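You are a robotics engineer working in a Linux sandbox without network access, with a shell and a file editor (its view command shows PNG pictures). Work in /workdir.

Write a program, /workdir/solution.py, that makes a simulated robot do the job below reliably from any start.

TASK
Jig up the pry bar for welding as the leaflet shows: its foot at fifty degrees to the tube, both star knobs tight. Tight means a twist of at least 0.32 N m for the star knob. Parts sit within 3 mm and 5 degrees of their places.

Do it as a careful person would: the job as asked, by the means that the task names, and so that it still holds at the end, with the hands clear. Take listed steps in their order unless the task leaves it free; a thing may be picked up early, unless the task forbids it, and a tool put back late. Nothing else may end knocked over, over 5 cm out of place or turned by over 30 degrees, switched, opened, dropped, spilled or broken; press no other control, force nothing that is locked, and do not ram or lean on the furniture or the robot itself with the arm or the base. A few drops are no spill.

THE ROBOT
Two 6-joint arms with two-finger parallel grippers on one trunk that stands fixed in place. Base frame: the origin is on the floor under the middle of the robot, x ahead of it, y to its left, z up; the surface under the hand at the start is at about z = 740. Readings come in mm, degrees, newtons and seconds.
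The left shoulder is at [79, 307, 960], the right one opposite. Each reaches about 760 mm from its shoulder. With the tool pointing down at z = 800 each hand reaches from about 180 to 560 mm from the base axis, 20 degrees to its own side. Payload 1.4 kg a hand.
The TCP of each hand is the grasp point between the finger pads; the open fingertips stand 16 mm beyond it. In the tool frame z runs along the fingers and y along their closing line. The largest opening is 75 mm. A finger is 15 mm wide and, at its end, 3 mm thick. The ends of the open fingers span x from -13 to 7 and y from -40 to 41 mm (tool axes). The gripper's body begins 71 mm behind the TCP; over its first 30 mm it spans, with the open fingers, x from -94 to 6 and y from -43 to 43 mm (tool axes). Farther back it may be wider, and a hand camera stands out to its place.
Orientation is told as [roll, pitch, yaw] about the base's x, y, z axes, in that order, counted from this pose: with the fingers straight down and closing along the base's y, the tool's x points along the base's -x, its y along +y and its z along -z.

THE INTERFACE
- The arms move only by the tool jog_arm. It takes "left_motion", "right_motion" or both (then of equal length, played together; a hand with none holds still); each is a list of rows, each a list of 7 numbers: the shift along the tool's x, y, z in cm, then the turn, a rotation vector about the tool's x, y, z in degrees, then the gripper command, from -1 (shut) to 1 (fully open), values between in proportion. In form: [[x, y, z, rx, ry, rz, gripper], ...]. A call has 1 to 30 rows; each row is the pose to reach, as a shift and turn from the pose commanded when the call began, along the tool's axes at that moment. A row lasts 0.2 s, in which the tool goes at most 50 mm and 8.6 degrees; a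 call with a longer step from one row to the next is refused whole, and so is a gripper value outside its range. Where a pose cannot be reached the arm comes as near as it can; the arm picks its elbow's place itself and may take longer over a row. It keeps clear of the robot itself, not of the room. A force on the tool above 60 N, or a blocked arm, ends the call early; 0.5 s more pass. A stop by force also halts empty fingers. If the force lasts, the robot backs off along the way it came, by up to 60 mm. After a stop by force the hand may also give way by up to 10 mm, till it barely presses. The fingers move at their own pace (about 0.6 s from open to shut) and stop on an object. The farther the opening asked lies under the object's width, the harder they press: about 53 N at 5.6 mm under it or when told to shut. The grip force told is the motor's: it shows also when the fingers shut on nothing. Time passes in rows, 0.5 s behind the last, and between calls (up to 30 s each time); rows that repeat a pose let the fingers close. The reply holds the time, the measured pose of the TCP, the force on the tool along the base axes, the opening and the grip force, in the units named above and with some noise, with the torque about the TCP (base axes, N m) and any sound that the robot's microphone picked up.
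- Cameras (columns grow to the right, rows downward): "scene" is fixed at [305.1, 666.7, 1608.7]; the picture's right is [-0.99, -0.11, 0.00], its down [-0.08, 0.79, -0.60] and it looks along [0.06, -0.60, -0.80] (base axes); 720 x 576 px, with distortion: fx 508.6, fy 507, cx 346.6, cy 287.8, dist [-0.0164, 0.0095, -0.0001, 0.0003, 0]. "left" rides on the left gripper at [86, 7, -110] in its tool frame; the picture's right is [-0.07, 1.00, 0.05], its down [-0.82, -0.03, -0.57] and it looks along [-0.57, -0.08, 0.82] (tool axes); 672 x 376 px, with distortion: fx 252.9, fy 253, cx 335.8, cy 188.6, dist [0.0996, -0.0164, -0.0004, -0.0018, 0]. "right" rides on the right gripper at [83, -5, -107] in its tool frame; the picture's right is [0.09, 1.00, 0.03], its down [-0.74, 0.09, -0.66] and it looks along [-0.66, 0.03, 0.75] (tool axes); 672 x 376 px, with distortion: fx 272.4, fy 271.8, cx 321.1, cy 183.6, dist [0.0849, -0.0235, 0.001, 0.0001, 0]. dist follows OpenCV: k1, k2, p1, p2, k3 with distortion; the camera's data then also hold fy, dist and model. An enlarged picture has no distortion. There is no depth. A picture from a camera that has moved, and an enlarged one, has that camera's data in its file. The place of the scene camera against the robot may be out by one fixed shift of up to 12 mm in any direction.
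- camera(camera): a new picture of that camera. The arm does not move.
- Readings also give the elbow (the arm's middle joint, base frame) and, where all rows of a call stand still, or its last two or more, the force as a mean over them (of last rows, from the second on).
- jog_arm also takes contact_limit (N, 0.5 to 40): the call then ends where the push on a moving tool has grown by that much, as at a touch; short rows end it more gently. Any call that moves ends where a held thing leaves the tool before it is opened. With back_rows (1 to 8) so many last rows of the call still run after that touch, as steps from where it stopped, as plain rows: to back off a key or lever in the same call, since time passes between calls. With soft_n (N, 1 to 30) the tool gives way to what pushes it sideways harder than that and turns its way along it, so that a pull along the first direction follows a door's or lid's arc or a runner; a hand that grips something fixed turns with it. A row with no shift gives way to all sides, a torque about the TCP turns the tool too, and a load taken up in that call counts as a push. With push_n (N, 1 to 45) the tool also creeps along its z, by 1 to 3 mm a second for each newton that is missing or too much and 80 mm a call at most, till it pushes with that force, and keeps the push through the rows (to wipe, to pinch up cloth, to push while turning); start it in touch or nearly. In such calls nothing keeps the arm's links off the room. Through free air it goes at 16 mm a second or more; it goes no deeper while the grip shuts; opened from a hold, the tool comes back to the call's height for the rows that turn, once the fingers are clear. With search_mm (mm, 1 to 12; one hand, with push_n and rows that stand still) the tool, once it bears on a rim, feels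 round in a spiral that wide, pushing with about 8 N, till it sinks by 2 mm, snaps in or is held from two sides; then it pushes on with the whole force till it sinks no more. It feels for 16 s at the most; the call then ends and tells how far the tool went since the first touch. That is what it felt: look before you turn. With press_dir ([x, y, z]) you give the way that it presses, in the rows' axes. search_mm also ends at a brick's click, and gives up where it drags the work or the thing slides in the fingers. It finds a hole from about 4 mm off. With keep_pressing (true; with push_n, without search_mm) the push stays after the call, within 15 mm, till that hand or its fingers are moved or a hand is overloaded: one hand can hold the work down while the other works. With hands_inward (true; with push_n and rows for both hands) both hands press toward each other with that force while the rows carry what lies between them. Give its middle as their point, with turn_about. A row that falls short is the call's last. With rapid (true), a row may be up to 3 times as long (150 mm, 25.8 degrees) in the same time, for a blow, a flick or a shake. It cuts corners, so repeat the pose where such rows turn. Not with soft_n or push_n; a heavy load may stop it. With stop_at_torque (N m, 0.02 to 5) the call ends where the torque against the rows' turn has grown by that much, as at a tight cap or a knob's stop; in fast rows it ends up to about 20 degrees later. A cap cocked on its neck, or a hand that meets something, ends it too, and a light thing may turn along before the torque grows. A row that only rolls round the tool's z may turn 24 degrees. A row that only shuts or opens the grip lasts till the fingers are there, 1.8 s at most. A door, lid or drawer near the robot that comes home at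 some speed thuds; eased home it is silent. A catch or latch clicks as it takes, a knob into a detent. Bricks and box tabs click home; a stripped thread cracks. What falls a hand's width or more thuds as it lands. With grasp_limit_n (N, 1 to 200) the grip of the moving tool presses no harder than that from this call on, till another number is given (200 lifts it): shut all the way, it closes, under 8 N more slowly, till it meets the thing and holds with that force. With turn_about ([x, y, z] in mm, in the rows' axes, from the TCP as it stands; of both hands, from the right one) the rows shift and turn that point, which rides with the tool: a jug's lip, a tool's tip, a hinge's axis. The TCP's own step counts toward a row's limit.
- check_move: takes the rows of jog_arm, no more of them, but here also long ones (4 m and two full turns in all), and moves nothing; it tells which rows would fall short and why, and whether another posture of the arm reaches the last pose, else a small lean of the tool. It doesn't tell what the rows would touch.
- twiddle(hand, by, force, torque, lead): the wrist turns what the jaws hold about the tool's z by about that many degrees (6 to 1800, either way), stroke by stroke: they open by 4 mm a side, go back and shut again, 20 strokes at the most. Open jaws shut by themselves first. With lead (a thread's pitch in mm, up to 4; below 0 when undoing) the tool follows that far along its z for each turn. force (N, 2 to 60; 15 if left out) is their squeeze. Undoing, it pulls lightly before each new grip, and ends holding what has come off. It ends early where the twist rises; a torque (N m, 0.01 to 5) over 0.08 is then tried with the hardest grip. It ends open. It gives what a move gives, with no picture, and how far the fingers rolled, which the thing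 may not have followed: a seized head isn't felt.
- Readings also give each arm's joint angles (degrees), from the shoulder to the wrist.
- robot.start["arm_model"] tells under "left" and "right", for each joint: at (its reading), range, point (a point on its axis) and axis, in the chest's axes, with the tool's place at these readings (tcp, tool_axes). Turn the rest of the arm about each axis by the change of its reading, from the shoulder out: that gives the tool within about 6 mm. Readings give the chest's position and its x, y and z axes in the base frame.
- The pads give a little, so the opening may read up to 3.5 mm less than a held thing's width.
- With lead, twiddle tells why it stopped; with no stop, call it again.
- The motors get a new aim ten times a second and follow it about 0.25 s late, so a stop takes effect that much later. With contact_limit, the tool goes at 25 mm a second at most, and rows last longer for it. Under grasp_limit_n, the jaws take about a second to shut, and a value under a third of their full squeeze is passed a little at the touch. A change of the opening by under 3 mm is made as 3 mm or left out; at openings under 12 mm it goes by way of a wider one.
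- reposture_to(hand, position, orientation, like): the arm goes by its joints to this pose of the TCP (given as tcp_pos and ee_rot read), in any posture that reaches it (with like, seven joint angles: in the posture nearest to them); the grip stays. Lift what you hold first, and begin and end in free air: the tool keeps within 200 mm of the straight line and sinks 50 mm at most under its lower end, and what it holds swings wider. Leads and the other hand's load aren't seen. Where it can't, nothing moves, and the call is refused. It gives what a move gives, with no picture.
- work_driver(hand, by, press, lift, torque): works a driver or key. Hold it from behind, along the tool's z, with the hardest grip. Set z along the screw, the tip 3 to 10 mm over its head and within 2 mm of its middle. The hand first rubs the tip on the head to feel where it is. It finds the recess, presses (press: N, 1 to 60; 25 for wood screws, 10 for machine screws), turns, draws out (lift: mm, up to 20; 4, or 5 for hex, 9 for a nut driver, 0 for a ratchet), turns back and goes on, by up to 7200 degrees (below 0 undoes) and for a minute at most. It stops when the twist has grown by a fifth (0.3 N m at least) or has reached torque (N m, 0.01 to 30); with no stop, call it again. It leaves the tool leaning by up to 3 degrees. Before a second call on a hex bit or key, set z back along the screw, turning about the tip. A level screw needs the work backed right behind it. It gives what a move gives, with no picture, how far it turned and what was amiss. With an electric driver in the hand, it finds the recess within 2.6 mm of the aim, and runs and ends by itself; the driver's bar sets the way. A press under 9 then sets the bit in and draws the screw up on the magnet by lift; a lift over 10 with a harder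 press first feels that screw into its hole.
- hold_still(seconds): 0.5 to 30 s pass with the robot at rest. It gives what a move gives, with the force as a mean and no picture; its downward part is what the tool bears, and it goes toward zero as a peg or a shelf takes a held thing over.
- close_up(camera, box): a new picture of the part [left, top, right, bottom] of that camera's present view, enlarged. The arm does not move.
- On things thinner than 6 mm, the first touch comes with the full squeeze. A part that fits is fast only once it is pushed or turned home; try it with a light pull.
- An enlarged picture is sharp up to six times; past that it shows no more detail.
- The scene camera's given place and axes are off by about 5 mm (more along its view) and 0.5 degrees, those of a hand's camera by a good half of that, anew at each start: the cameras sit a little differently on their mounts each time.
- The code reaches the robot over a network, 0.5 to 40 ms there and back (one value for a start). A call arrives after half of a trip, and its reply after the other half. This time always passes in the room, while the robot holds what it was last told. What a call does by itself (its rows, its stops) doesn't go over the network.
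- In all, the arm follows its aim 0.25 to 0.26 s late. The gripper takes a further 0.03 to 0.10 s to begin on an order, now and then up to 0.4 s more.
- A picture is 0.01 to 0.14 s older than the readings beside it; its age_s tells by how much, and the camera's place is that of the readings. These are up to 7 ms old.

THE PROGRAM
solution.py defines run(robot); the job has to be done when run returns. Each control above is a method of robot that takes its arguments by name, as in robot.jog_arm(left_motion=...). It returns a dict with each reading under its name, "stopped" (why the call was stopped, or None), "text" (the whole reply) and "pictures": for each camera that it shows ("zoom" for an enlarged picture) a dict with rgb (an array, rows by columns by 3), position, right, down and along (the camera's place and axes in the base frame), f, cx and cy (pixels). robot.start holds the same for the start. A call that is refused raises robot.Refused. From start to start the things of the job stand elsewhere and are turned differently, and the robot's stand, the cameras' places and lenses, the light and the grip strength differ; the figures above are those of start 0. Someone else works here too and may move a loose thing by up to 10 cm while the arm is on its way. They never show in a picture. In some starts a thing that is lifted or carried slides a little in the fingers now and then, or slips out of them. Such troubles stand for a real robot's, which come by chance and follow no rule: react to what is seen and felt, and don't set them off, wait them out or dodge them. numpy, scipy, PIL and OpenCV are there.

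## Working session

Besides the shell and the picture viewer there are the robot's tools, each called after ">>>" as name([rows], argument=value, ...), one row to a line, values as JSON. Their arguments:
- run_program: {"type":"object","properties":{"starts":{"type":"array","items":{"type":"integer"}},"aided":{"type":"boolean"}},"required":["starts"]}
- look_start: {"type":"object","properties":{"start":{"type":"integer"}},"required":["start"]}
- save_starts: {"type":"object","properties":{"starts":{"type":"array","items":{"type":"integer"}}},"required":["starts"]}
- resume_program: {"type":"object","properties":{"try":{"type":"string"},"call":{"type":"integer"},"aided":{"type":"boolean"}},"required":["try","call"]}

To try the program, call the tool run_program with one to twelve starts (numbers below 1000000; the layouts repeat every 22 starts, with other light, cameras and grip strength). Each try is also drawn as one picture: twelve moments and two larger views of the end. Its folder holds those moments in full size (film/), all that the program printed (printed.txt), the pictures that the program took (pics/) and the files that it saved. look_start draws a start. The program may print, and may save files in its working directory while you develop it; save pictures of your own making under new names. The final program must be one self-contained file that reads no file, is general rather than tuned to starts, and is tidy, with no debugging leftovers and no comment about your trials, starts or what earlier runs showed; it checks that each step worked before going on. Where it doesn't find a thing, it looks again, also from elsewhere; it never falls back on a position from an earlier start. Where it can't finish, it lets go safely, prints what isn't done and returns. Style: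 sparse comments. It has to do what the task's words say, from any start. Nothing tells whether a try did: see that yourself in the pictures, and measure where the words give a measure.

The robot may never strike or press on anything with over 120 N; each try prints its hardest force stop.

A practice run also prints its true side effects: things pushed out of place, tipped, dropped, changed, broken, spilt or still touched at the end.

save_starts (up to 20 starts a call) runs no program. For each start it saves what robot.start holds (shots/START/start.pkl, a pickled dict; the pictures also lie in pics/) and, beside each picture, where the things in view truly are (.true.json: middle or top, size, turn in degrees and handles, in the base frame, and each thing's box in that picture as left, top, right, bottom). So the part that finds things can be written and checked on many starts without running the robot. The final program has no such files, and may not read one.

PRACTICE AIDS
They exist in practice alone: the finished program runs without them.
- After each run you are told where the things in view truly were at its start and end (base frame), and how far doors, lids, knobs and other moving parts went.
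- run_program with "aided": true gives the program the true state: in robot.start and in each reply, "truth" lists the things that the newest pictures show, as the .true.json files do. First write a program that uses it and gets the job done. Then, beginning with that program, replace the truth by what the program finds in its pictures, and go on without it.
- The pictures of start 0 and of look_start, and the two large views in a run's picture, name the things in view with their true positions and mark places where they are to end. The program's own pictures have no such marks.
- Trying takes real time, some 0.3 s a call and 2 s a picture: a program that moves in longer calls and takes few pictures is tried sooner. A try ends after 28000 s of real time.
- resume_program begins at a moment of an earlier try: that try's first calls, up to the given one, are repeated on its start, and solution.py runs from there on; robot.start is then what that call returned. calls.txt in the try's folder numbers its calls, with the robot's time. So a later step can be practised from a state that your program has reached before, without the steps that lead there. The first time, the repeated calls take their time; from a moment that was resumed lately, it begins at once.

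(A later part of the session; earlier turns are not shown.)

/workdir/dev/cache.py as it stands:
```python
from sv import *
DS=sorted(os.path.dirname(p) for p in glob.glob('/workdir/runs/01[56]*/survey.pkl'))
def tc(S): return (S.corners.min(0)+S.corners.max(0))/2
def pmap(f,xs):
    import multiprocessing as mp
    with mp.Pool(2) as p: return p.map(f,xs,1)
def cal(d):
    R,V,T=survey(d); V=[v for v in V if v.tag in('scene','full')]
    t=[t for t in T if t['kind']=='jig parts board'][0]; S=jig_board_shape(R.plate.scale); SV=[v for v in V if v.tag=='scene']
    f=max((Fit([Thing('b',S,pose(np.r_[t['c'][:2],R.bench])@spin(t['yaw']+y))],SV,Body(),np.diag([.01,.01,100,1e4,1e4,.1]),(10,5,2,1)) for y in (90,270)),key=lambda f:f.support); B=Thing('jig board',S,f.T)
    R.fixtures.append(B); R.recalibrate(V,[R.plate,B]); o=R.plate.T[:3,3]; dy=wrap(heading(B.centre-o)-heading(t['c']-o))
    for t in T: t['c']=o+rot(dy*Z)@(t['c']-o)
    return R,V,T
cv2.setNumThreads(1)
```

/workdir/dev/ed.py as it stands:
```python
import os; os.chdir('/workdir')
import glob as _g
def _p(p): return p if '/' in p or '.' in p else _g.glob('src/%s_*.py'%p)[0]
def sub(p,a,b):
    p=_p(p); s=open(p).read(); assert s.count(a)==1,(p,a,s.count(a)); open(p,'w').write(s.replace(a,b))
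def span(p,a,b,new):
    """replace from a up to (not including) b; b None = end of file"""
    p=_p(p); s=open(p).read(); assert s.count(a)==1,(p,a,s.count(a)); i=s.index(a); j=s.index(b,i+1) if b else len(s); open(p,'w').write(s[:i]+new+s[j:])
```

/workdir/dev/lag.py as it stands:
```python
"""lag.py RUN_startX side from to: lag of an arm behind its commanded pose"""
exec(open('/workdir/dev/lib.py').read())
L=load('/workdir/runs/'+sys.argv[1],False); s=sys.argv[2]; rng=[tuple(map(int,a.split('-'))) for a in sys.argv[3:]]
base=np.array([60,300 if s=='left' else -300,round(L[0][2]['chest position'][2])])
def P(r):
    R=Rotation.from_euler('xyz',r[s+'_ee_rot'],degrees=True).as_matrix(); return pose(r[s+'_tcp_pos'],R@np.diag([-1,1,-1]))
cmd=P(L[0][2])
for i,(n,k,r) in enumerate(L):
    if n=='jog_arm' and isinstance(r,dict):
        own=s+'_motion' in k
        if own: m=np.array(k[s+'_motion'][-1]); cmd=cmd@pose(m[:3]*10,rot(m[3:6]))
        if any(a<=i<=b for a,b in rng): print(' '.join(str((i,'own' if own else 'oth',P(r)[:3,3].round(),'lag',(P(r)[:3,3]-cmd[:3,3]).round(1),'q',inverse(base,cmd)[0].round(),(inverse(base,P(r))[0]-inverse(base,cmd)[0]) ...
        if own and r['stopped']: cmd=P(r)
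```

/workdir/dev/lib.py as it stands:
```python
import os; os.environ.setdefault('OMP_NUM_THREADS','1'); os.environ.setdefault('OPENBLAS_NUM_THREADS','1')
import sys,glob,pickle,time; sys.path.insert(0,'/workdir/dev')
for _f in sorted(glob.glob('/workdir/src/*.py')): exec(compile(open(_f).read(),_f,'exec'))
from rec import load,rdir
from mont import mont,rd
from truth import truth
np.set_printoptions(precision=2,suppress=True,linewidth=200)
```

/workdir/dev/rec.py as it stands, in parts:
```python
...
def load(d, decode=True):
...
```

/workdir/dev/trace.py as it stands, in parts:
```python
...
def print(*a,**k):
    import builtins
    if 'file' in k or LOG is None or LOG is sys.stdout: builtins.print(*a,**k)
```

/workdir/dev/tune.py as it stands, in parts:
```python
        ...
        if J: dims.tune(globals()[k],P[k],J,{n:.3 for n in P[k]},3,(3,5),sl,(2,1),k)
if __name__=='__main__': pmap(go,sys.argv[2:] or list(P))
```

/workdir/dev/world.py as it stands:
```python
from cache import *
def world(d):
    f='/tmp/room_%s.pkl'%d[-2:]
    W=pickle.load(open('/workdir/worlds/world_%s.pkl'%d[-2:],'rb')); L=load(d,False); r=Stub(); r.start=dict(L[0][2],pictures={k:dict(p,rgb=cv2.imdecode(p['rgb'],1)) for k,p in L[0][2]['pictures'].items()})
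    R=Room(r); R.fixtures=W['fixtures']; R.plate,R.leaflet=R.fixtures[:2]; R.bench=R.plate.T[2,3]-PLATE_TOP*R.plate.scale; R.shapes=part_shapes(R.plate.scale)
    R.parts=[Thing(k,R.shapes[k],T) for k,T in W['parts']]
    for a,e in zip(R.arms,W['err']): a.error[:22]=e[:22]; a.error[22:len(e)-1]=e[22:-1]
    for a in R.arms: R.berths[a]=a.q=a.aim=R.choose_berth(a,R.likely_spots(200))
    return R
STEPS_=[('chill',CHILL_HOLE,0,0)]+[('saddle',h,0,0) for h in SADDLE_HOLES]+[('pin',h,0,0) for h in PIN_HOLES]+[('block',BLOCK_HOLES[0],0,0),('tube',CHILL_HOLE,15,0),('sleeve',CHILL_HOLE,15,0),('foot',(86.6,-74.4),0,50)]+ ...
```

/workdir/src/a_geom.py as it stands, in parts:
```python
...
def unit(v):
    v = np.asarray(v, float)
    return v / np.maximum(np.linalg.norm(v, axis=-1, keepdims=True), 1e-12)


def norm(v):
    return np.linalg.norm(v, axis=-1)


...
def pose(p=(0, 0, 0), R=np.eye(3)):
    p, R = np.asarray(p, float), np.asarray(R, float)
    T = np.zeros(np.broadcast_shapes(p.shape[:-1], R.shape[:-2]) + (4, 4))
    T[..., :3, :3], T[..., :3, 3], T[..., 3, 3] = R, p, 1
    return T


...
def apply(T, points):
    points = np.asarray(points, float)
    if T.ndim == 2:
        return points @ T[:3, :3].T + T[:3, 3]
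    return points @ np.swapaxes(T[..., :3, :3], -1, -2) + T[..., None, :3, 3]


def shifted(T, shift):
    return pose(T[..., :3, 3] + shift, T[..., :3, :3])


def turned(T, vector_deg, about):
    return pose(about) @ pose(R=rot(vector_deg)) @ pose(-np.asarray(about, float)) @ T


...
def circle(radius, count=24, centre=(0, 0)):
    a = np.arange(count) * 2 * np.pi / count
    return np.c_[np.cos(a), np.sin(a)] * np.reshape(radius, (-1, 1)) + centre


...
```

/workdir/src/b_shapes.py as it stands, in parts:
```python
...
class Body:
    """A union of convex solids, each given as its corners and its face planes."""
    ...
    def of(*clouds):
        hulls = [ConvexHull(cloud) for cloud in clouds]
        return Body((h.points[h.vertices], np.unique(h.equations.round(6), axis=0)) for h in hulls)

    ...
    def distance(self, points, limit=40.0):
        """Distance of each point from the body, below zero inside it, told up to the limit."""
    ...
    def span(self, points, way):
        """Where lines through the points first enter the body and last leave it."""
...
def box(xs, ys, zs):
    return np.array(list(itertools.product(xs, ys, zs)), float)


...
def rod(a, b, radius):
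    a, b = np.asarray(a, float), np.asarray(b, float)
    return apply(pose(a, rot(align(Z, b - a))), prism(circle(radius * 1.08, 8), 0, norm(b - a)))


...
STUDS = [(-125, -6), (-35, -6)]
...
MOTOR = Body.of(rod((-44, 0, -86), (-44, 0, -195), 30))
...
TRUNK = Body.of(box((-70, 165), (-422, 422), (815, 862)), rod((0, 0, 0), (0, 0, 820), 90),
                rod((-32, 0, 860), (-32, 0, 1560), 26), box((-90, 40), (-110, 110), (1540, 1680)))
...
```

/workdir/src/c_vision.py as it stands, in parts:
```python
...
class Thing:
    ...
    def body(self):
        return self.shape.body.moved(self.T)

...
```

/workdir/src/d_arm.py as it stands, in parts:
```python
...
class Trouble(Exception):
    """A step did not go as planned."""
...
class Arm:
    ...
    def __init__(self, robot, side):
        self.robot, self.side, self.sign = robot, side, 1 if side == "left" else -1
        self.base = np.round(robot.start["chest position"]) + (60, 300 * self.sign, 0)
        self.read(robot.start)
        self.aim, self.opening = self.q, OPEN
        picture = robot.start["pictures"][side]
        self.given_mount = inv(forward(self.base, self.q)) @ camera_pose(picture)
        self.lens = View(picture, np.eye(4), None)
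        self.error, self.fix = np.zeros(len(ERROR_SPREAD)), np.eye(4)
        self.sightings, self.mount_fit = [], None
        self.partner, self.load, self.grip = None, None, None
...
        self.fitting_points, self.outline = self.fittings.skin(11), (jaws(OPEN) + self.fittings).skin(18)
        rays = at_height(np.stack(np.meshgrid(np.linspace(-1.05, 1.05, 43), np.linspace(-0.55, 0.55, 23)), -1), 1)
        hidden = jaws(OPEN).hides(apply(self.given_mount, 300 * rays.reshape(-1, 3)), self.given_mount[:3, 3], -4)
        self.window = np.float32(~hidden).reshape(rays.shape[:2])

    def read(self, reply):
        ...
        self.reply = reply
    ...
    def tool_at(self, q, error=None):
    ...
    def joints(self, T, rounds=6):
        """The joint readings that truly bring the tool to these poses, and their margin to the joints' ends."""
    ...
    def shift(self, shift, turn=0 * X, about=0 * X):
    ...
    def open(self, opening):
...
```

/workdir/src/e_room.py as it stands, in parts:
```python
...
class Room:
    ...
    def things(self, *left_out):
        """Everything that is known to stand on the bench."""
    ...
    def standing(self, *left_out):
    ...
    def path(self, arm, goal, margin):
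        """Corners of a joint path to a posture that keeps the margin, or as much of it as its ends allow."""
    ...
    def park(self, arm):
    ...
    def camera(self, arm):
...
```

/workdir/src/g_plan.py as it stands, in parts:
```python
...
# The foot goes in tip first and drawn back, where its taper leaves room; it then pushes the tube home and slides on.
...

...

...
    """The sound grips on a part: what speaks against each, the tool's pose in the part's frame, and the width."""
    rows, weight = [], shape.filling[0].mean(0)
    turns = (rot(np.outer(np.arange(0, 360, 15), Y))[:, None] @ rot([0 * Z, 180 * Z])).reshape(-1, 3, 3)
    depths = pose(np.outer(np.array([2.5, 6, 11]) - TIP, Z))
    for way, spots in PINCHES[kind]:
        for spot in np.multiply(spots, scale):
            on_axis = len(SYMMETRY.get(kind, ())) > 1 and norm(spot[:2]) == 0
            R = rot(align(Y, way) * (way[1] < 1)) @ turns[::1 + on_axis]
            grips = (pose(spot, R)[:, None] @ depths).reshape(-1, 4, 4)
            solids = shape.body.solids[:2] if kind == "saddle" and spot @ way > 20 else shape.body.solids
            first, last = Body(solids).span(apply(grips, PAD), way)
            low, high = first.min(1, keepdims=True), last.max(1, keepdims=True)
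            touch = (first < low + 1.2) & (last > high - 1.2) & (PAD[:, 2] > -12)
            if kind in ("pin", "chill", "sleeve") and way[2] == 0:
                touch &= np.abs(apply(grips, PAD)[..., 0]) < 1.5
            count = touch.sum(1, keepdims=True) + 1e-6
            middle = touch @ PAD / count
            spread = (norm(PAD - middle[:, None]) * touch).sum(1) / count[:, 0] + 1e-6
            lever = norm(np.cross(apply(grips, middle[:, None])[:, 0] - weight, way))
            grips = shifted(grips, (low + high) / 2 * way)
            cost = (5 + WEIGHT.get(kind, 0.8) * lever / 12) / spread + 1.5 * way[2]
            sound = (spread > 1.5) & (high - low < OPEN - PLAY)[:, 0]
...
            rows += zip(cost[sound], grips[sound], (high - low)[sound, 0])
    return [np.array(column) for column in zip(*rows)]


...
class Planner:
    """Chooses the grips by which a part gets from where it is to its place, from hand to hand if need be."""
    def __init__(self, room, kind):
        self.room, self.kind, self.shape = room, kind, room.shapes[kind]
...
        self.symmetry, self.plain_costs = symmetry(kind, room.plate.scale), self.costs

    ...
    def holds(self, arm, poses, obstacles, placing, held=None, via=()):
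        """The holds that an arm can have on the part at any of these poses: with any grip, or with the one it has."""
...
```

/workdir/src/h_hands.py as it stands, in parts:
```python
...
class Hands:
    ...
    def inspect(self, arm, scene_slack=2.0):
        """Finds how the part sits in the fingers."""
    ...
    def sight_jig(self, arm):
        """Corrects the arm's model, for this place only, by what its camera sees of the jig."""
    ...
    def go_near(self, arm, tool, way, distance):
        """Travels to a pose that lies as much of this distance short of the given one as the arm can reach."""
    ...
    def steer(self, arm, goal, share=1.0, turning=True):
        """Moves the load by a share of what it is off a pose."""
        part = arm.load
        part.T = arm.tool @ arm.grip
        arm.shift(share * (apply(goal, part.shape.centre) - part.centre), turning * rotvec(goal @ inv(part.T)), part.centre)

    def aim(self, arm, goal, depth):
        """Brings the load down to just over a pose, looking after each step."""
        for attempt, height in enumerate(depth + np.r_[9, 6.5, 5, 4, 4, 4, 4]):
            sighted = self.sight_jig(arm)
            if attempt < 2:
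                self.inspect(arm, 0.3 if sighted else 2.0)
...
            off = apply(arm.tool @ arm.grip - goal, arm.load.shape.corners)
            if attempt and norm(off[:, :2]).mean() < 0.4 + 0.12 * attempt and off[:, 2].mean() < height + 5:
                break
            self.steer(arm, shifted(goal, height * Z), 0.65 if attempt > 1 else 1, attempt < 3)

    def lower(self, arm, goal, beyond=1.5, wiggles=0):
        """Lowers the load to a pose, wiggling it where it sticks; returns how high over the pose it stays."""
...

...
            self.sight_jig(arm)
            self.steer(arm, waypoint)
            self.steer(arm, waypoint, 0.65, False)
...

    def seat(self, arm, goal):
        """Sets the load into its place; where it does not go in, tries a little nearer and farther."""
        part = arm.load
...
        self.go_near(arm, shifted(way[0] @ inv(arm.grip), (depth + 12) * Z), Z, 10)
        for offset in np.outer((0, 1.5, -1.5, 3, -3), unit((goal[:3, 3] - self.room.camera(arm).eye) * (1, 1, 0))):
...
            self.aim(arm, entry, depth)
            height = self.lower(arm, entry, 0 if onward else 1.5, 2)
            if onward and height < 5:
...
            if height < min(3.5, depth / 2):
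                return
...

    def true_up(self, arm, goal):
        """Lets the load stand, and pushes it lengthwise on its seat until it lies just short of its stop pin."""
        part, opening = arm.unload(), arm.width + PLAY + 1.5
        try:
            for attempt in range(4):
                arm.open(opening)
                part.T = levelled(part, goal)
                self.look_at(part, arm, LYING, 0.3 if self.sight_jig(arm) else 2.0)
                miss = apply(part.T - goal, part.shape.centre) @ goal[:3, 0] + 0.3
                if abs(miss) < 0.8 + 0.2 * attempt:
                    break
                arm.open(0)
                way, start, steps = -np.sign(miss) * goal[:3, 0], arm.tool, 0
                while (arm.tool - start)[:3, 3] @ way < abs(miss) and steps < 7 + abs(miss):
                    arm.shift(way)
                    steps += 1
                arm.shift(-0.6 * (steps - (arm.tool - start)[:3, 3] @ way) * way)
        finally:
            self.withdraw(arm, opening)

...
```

```bash
cd /workdir; cat > /tmp/e3.py <<'E'
exec(open('/workdir/dev/ed.py').read())
sub('g','def pinches(kind, shape, scale):','def pinches(kind, shape, scale, hand_points):')
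sub('g','''            sound = (spread > 1.5) & (high - low < OPEN - PLAY)[:, 0] & (shape.body.distance(apply(grips, PALM_SKIN)).min(1) > 5)
''','''            sound = (spread > 1.5) & (high - low < OPEN - PLAY)[:, 0]
            sound &= (shape.body.distance(apply(grips, hand_points)) > 0.07 * norm(hand_points)).all(1)
''')
sub('g','''        self.costs, self.grips, self.widths = pinches(kind, self.shape, room.plate.scale)
''','''        hand_points = np.vstack([PALM_SKIN] + [arm.housing for arm in room.arms])
        self.costs, self.grips, self.widths = pinches(kind, self.shape, room.plate.scale, hand_points)
''')
sub('d','''        housing = apply(self.given_mount, box((-12, 12), (-12, 12), (-26, 0)))
        self.fittings = MOTOR + Body.of(housing, rod((-16, 0, -121), housing.mean(0), 6))''','''        self.housing = apply(self.given_mount, box((-12, 12), (-12, 12), (-26, 0)))
        self.fittings = MOTOR + Body.of(self.housing, rod((-16, 0, -121), self.housing.mean(0), 6))''')
sub('g','TIP_FIRST = pose([(-18, -2.5, 36), (-8, 0.2, 36), (2, -0.8, 36)], rot(8 * Y))','TIP_FIRST = pose([(-18, -2.5, 36), (-8, 0.2, 36), (2.5, -0.8, 36)], rot(8 * Y))')
span('h','    def seat(self, arm','    def true_up','''    def slide_in(self, arm, way, goal):
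        """Moves the foot on along its way, lets its heel down past the stop pin, and sets it level."""
        for waypoint in way:
            self.sight_jig(arm)
            self.steer(arm, waypoint)
            self.steer(arm, waypoint, 0.65, False)
        height = 14 + self.lower(arm, shifted(way[-1], -14 * Z), 0)
        return height if height > 18 else self.lower(arm, goal @ pose(TIP_FIRST[-1, :3, 3] * (1, 1, 0)), wiggles=2)

    def seat(self, arm, goal):
        """Sets the load into its place; where it does not go in, tries a little nearer and farther."""
        part, grip = arm.load, arm.grip
        way = goal @ TIP_FIRST if part.kind == "foot" else goal[None]
        depth = (12 if part.kind == "foot" else DEPTH[part.kind]) * self.room.plate.scale
        self.room.park(arm.partner)
        self.go_near(arm, shifted(way[0] @ inv(grip), (depth + 12) * Z), Z, 10)
        for offset in np.outer((0, 1.5, -1.5, 3, -3), unit((goal[:3, 3] - self.room.camera(arm).eye) * (1, 1, 0))):
            entry, *onward = shifted(way, offset)
            self.aim(arm, entry, depth, grip)
            height = self.lower(arm, entry, 0 if onward else 1.5, 2)
            if onward and height < 5:
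                height = self.slide_in(arm, onward, shifted(goal, offset))
            if height < min(3.5, depth / 2):
                return
            rise = apply(entry - arm.tool_at(arm.aim) @ arm.grip, part.shape.centre)[2] + depth + 10
            arm.shift((rise + WEIGHT.get(part.kind, 0)) * Z)
        raise Trouble(f"the {part.kind} does not go into its place")

''')
sub('h','self.aim(arm, entry, depth, grip)','self.aim(arm, entry, depth)')
sub('h','''        part, grip = arm.load, arm.grip
        way''','''        part = arm.load
        way''')
sub('h','shifted(way[0] @ inv(grip),','shifted(way[0] @ inv(arm.grip),')
sub('h','''                self.inspect(arm, 0.3 if sighted else 2.0)
''','''                self.inspect(arm, 0.3 if sighted else 2.0)
                if arm.joints(goal @ inv(arm.grip))[1] < -8:
                    raise Trouble(f"the {arm.load.kind} has turned in the fingers")
''')
E
python3 /tmp/e3.py; ls shots/0/ shots/0/pics; cat > dev/crop.py <<'E'
"""crop.py N:x0,y0,x1,y1 ... : enlarged parts of the start pictures"""
import sys,cv2,numpy as np,glob
ims=[]
for a in sys.argv[1:]:
    n=a; im=cv2.imread(glob.glob('/workdir/shots/%s/pics/*scene.png'%n)[0])[40:480,120:600]
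    im=cv2.resize(im,None,fx=1.1,fy=1.1,interpolation=cv2.INTER_CUBIC); cv2.putText(im,n,(4,24),0,.9,(0,255,255),2); ims.append(im)
while len(ims)%3: ims.append(ims[0]*0)
cv2.imwrite('/tmp/m.png',np.vstack([np.hstack(ims[i:i+3]) for i in range(0,len(ims),3)]))
E
cat > dev/top.py <<'E'
"""top.py NN...: plan view of stored worlds"""
from world import *
COL={'pin':(40,40,220),'chill':(60,130,220),'saddle':(220,120,40),'block':(30,210,230),'tube':(40,70,120),'sleeve':(200,200,200),'foot':(60,100,140),'strap':(60,170,60),'knob':(30,30,30),'plate':(130,130,130),'board':(150,200,230),'leaflet':(230,230,230)}
def draw(R,tag,extra=()):
    k=.47; im=np.full((int(780*k),int(1400*k),3),255,np.uint8); px=lambda p:np.int32(np.c_[(780-p[:,1])*k,(900-p[:,0])*k]*16)
    sol=[(s[:,2].max(),s,COL.get(t.kind,(255,0,255))) for t in R.things() for s in clouds(t.body)]+[(s[:,2].max(),s,(255,0,255)) for b in extra for s in clouds(b)]
    for _,s,c in sorted(sol,key=lambda a:a[0]):
        h=cv2.convexHull(px(s)); 
        if c!=(255,0,255): cv2.fillConvexPoly(im,h,c,cv2.LINE_AA,4)
        cv2.polylines(im,[h],True,(0,0,0) if c!=(255,0,255) else c,1,cv2.LINE_AA,4)
    for a in R.arms:
        for r in (545,740): cv2.circle(im,tuple(map(int,px(a.base[None])[0])),int(r*k*16),(180,180,180),1,cv2.LINE_AA,4)
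    cv2.putText(im,tag,(4,24),0,.8,(0,0,0),2); return im
def clouds(b): return [s[0] if isinstance(s,tuple) else s for s in b.solids]
if __name__=='__main__':
    ims=[draw(world(d),d[-2:]) for d in DS if d[-2:] in sys.argv[1:]]
    while len(ims)%3: ims.append(ims[0]*0)
    cv2.imwrite('/tmp/m.png',np.vstack([np.hstack(ims[i:i+3]) for i in range(0,len(ims),3)]))
E
sed -n '1,135p' src/b_shapes.py
```

```text
shots/0/:
pics
start.pkl

shots/0/pics:
000_left.json
000_left.png
000_left.true.json
000_right.json
000_right.png
000_right.true.json
000_scene.json
000_scene.png
000_scene.true.json


# ------------------------------------------------------------------ shapes

class Body:
    """A union of convex solids, each given as its corners and its face planes."""

    def __init__(self, solids=()):
        self.solids = list(solids)
        self.low = np.array([c.min(0) for c, _ in self.solids]).reshape(-1, 3)
        self.high = np.array([c.max(0) for c, _ in self.solids]).reshape(-1, 3)

    @staticmethod
    def of(*clouds):
        hulls = [ConvexHull(cloud) for cloud in clouds]
        return Body((h.points[h.vertices], np.unique(h.equations.round(6), axis=0)) for h in hulls)

    def __add__(self, other):
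        return Body(self.solids + other.solids)

    def moved(self, T):
        back = inv(T)
        return Body((apply(T, corners), planes @ back) for corners, planes in self.solids)

    def skin(self, step):
        """Points spread over the surface, the corners first."""
        clouds = [corners for corners, _ in self.solids]
        for corners, _ in self.solids:
            for triangle in corners[ConvexHull(corners).simplices]:
                count = int(2 * norm(triangle - np.roll(triangle, 1, 0)).max() / step) + 1
                i, j = np.triu_indices(count + 1)
                clouds.append(np.c_[i, j - i, count - j] / count @ triangle)
        points = np.vstack(clouds)
        points = points[self.distance(points, 1) > -0.3]
        tree, free = cKDTree(points), np.ones(len(points), bool)
        for i, point in enumerate(points):
            if free[i]:
                free[tree.query_ball_point(point, 0.8 * step)] = False
                free[i] = True
        return points[free]

    def between(self, a, b, radius):
        """The solids that come near the line from a to b."""
        line = a + np.linspace(0, 1, 60)[:, None, None] ** 2 * (b - a)
        near = norm(line - np.clip(line, self.low, self.high)).min(0) < radius
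        return Body(s for s, keep in zip(self.solids, near) if keep)

    def distance(self, points, limit=40.0):
        """Distance of each point from the body, below zero inside it, told up to the limit."""
        flat = np.reshape(points, (-1, 3))
        result = np.full(len(flat), float(limit))
        if self.solids:
            close = np.flatnonzero(flat[:, 2] < self.high[:, 2].max() + limit)
            x, y, z = np.ascontiguousarray(flat[close].T)
            for (_, planes), low, high in zip(self.solids, self.low - limit, self.high + limit):
                i = np.flatnonzero((y > low[1]) & (y < high[1]))
                i = close[i[(x[i] > low[0]) & (x[i] < high[0]) & (z[i] > low[2]) & (z[i] < high[2])]]
                if len(i):
                    result[i] = np.minimum(result[i], (planes[:, :3] @ flat[i].T + planes[:, 3:]).max(0))
        return result.reshape(np.shape(points)[:-1])

    def span(self, points, way):
        """Where lines through the points first enter the body and last leave it."""
        first, last = np.full(points.shape[:-1], 999.0), np.full(points.shape[:-1], -999.0)
        for _, planes in self.solids:
            rate = planes[:, :3] @ way + 1e-7
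            t = -(points @ planes[:, :3].T + planes[:, 3]) / rate
            enter, leave = t[..., rate < 0].max(-1), t[..., rate > 0].min(-1)
            met = enter < leave
            first[met], last[met] = np.minimum(first, enter)[met], np.maximum(last, leave)[met]
        return first, last

    def hides(self, points, eye, shrink=0.15):
        if not self.solids or not len(points):
            return np.zeros(len(points), bool)
        planes = np.concatenate([p for _, p in self.solids])
        first = np.cumsum([0] + [len(p) for _, p in self.solids[:-1]])
        a = planes[:, :3] @ points.T + planes[:, 3:] + shrink
        rate = a - (planes[:, :3] @ eye + planes[:, 3] + shrink)[:, None]
        t = a / np.where(np.abs(rate) < 1e-9, -1e-9, rate)
        enter = np.maximum.reduceat(np.where(rate > 1e-9, t, 0), first)
        leave = np.minimum.reduceat(np.where(rate > 1e-9, 1, t), first)
        return (np.maximum(enter, 0) < np.minimum(leave, 1)).any(0)


def prism(outline, z0, z1):
    return np.vstack([at_height(outline, z0), at_height(outline, z1)])


def box(xs, ys, zs):
    return np.array(list(itertools.product(xs, ys, zs)), float)


def lathe(profile, centre=(0, 0), count=28):
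    return np.vstack([at_height(circle(r, count, centre), z) for r, z in profile])


def rod(a, b, radius):
    a, b = np.asarray(a, float), np.asarray(b, float)
    return apply(pose(a, rot(align(Z, b - a))), prism(circle(radius * 1.08, 8), 0, norm(b - a)))


def bore(radius, z0, z1, centre=(0, 0)):
    return [(at_height(circle(radius, 20, centre), z), facing) for z, facing in ((z0, -Z), (z1, Z))]


def rounded_box(xs, ys, radius):
    """The outline of a rectangle with round corners."""
    arcs = loop(circle(radius, 16))[4 * np.arange(4)[:, None] + np.arange(5)]
    inner = np.array([xs, ys], float) + (radius, -radius)
    return (arcs + np.c_[inner[0, [1, 0, 0, 1]], inner[1, [1, 1, 0, 0]]][:, None]).reshape(-1, 2)


def along(path, step):
    """Points along a polyline, with the line's direction and the length that each stands for."""
    path, rows = np.asarray(path, float), []
    for a, b in zip(path, path[1:]):
        count = max(1, round(norm(b - a) / step))
        rows += [(a + (i + 0.5) / count * (b - a), unit(b - a), norm(b - a) / count) for i in range(count)]
    return [np.array(column) for column in zip(*rows)]


def loop(outline):
    return np.vstack([outline, outline[:1]])


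def spread_on_sphere(count):
    z, a = np.linspace(-1, 1, 2 * count + 1)[1::2], np.arange(count) * np.pi * (3 - 5 ** 0.5)
    return np.c_[np.sqrt(1 - z * z) * np.cos(a), np.sqrt(1 - z * z) * np.sin(a), z]


LOOKS = spread_on_sphere(200)


class Shape:
```

```bash
cd /workdir/dev; python3 top.py 44 46 49 50 51 57 62 64 67; cp /tmp/m.png /tmp/m2.png; python3 crop.py 0 2 5 6 7 13 18 20 1
```

```text
(no output)
```

View /tmp/m2.png

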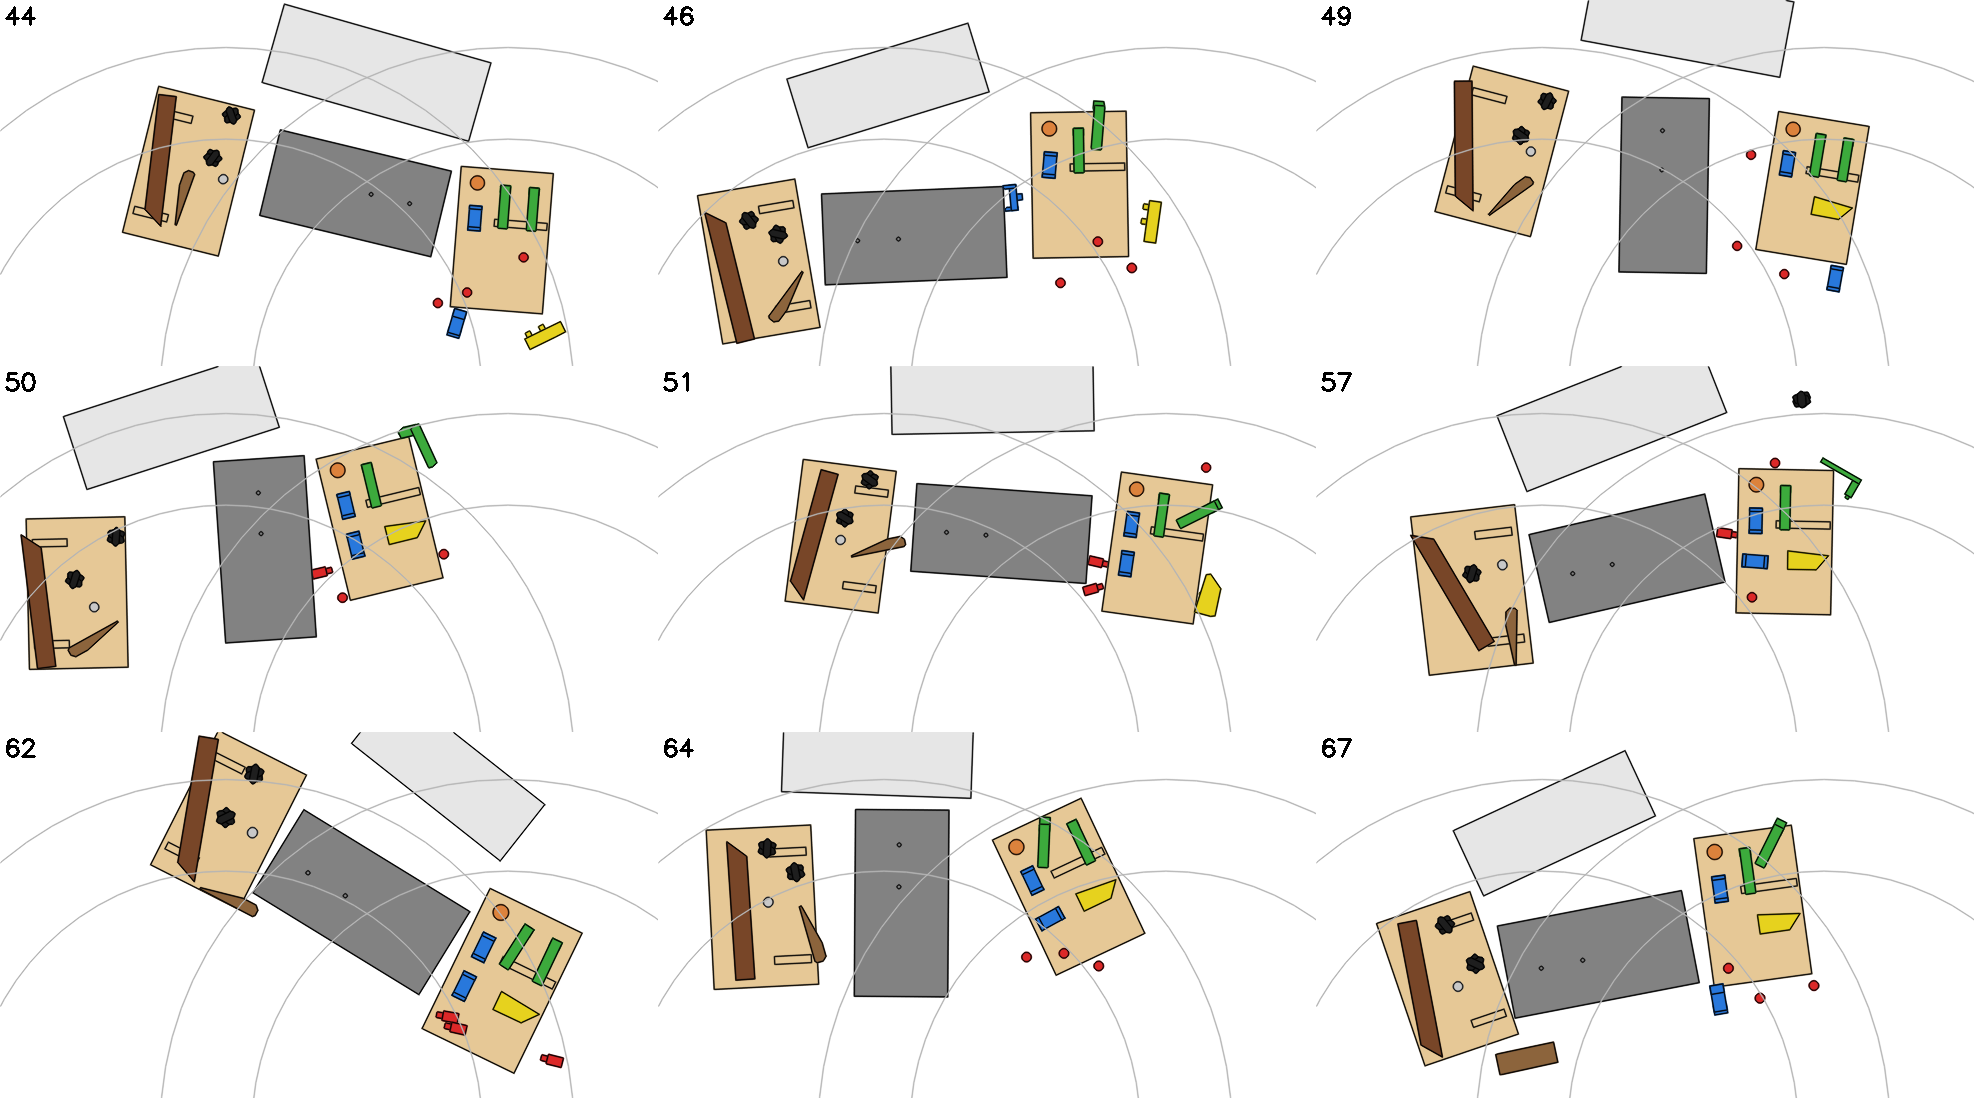

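View /tmp/m.png

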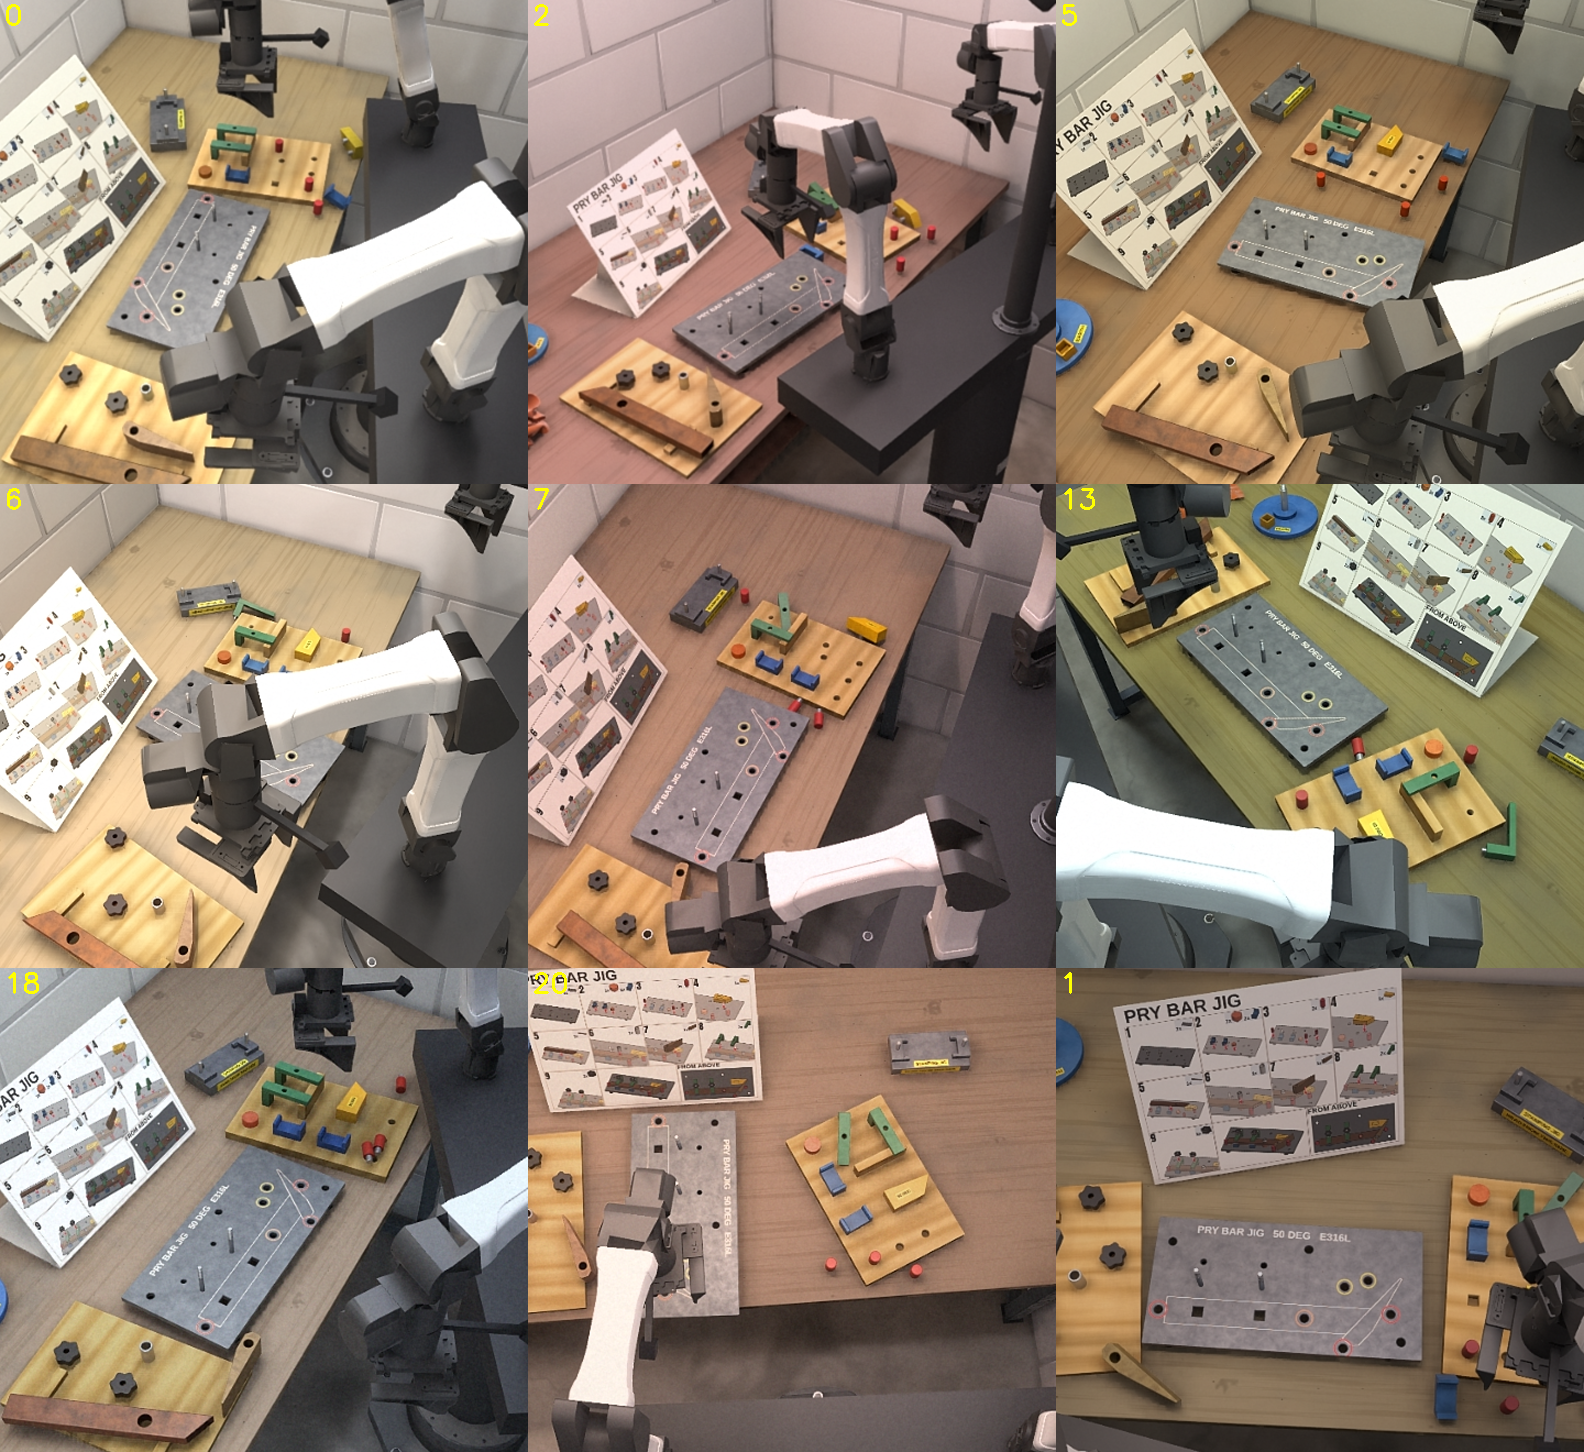

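```bash
cd /workdir/dev; cat > /tmp/q3.py <<'E'
import sys; sys.path.insert(0,'/workdir/dev')
from world import *
for d in DS:
  if d[-2:] in ('49','50','64','62','46'):
    R=world(d); done=[]
    for k,xy,z,yaw in STEPS_[:10]:
        p=[p for p in R.parts if p.kind==k and p not in done][0]; p.T=R.plate.at(xy,z,yaw); done.append(p)
    pl=Planner(R,'strap'); goal=R.plate.at(STUDS[0],0,0); ob=R.standing()+TRUNK
    print(d[-2:],[round(norm((goal[:3,3]-a.base)[:2])) for a in R.arms],[a.error[6:9].round() for a in R.arms])
    for name,ax in (('peg',unit((0,-36,43))),('roll',Y),('yaw',Z)):
        out=[]
        for a in (-20,-16,-12,-8,-4,0,4,8,12,16,20):
            G=goal@turned(np.eye(4),a*ax,40*Z)
            for arm in R.arms:
                H=pl.holds(arm,G[None],ob,True)
                if H: out.append('%d%s:%.0f'%(a,arm.side[0],H[0].cost))
        print('  ',name,*out)
E
python3 /tmp/q3.py; sed -n '135,222p' ../src/b_shapes.py
```

```text
46 [334, 734] [array([-5.,  8., -1.]), array([-3.,  8., -6.])]
   peg -20l:1 -16l:1 -12l:1 -8l:1 -4l:1 0l:1 4l:1 8l:1 12l:1 16l:1 20l:1
   roll -20l:1 -16l:1 -12l:1 -8l:1 -4l:1 0l:1 4l:1 8l:1 12l:1 16l:1 20l:1
   yaw -20l:1 -16l:1 -12l:1 -8l:1 -4l:1 0l:1 4l:1 8l:1 12l:1 16l:1 20l:1
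49 [619, 660] [array([ 3., -0., -9.]), array([ 3., -3., -8.])]
   peg -20r:4 -16r:4 -12r:5 -8r:8 20l:9 20r:10
   roll 12l:7 12r:4 16l:2 16r:2 20l:1 20r:2
   yaw -20r:5 -16r:7 -12r:8 -8r:8 8l:9 12l:7 16l:7 20l:5
50 [575, 780] [array([ 19., -13.,   6.]), array([ 23., -11.,   9.])]
   peg -20l:1 -16l:1 -12l:2 20l:8
   roll 4l:5 8l:1 12l:1 16l:1 20l:1
   yaw 8l:2 12l:1 16l:1 20l:1
62 [569, 689] [array([ 12., -12.,  -6.]), array([ 12., -10.,  -9.])]
   peg -20l:2 -16l:2 -12l:2 -8l:2 -4l:2 0l:2 4l:2 8l:2 12l:2 16l:2 20l:2 20r:10
   roll -20l:2 -16l:2 -12l:2 -8l:2 -4l:2 0l:2 4l:2 8l:2 12l:2 16l:2 20l:2
   yaw -20l:2 -16l:2 -12l:2 -8l:2 -4l:2 0l:2 4l:2 8l:2 12l:2 16l:2 20l:2
64 [602, 827] [array([21.,  7.,  3.]), array([17.,  9.,  1.])]
   peg -20l:1 20l:8
   roll 16l:1 20l:1
   yaw 20l:7
class Shape:
    """A thing's solids, and the edges by which a camera knows it."""

    def __init__(self, painted, plain=(), holes=(), scale=1.0, step=2.5, smooth=0.9):
        painted, plain = [c * scale for c in painted], [c * scale for c in plain]
        self.paint = Body.of(*painted)
        self.body = self.paint + Body.of(*plain)
        self.corners = np.vstack([c for c, _ in self.body.solids])
        self.centre = (self.paint.low.min(0) + self.paint.high.max(0)) / 2
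        self.radius = norm(self.corners - self.centre).max()
        self.mouths = [rim.mean(0) * scale for rim, _ in holes]
        edges = []
        for k, cloud in enumerate(painted + plain):
            hull = ConvexHull(cloud)
            normals = hull.equations[:, :3]
            for (i, corner), j in np.ndenumerate(hull.neighbors):
                if i < j and normals[i] @ normals[j] < 0.9999:
                    ends = cloud[np.delete(hull.simplices[i], corner)]
                    edges += [(*row, normals[i], normals[j], k < len(painted)) for row in zip(*along(ends, step))]
        P, D, _, N, _, _ = (np.array(column) for column in zip(*edges))
        probes = circle(0.2, 144)[1::2] @ np.stack([N, np.cross(D, N)], 1) + P[:, None]
        buried = (self.body.distance(probes, 1) < 0).sum(1)
        edges = [e for e, count in zip(edges, buried) if count not in (36, 72)]
        for rim, facing in holes:
            edges += [(*row, facing, facing, True) for row in zip(*along(loop(rim * scale), step))]
        self.points, self.tangents, self.lengths, self.left, self.right, self.tinted = (
            np.array(column) for column in zip(*edges))
        fold = (self.left * self.right).sum(1)
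        self.rounded = (fold > smooth) & (fold < 0.9999)

    def skin(self):
        return self.body.skin(max(4.0, self.radius / 18))

    def filling(self):
        """Points inside the painted solids, and points just outside them."""
        cloud = np.random.default_rng(0).uniform(self.corners.min(0) - 8, self.corners.max(0) + 8, (20000, 3))
        depth = self.paint.distance(cloud, 10)
        return cloud[depth < -1], cloud[(depth > 3) & (depth < 7)]

    def aspects(self):
        """For each way of looking: some edge points, their directions, the outward ways, and the edges' length."""
        table = []
        for way in LOOKS:
            i, outward = self.visible(self.centre + (300 + 2 * self.radius) * way)
            lengths = np.cumsum(self.lengths[i] * norm(np.cross(self.tangents[i], way)))
            k = np.searchsorted(lengths, (np.arange(48) + 0.5) / 48 * lengths[-1])
            table.append((self.points[i[k]], self.tangents[i[k]], outward[k] * self.tinted[i[k], None], lengths[-1]))
        return [np.float32(column) for column in zip(*table)]

    def signature(self, poses):
        """Numbers, in mm, that are alike for poses in which the thing looks alike."""
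        mean = np.average(self.points, 0, self.lengths)
        spread = np.cov(self.points.T, aweights=self.lengths)
        skew = ((self.points - mean) * (norm(self.points - mean) ** 2 * self.lengths)[:, None]).sum(0)
        skew *= 10 / max(norm(skew), 50 * self.lengths.sum())
        R = poses[:, :3, :3]
        axes = (R @ spread @ np.swapaxes(R, 1, 2)).reshape(-1, 9) / np.sqrt(spread.trace())
        return np.c_[apply(poses, [self.centre])[:, 0], R @ skew, 1.5 * axes]

    def rests(self):
        """The poses in which the thing can lie on a level top at the origin, and the tilt that each survives."""
        weight = self.filling[0].mean(0)
        planes = np.unique(ConvexHull(self.corners).equations.round(5), axis=0)
        heights = -(planes[:, :3] @ weight + planes[:, 3])
        cosines = planes[:, :3] @ planes[:, :3].T
        room = (heights - heights[:, None] * cosines) / np.sqrt(np.maximum(1 - cosines ** 2, 1e-9))
        tilts = np.degrees(np.arctan2(np.where(cosines > 0.9999, 99, room).min(1), heights))
        return [(pose(Z * height, rot(align(plane[:3], -Z))) @ pose(-weight), tilt)
                for plane, height, tilt in zip(planes, heights, tilts) if tilt > 0]

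    def visible(self, eye):
        """The edge points seen from the eye, and for those on the outline the outward direction."""
        ray = eye - self.points
        left, right = (self.left * ray).sum(1) > 0, (self.right * ray).sum(1) > 0
        i = np.flatnonzero((left != right) | (left & ~self.rounded))
        i = i[~self.body.hides(self.points[i], eye)]
        outward = unit(np.cross(self.tangents[i], ray[i]))
        outward *= np.sign((outward * (self.left[i] + self.right[i])).sum(1, keepdims=True))
        outline = left[i] != right[i]
        beyond = self.points[i] + outward - unit(ray[i]) * 2 * self.radius
        outline[outline] = ~self.paint.hides(beyond[outline], eye)
        return i, outward * outline[:, None]
```

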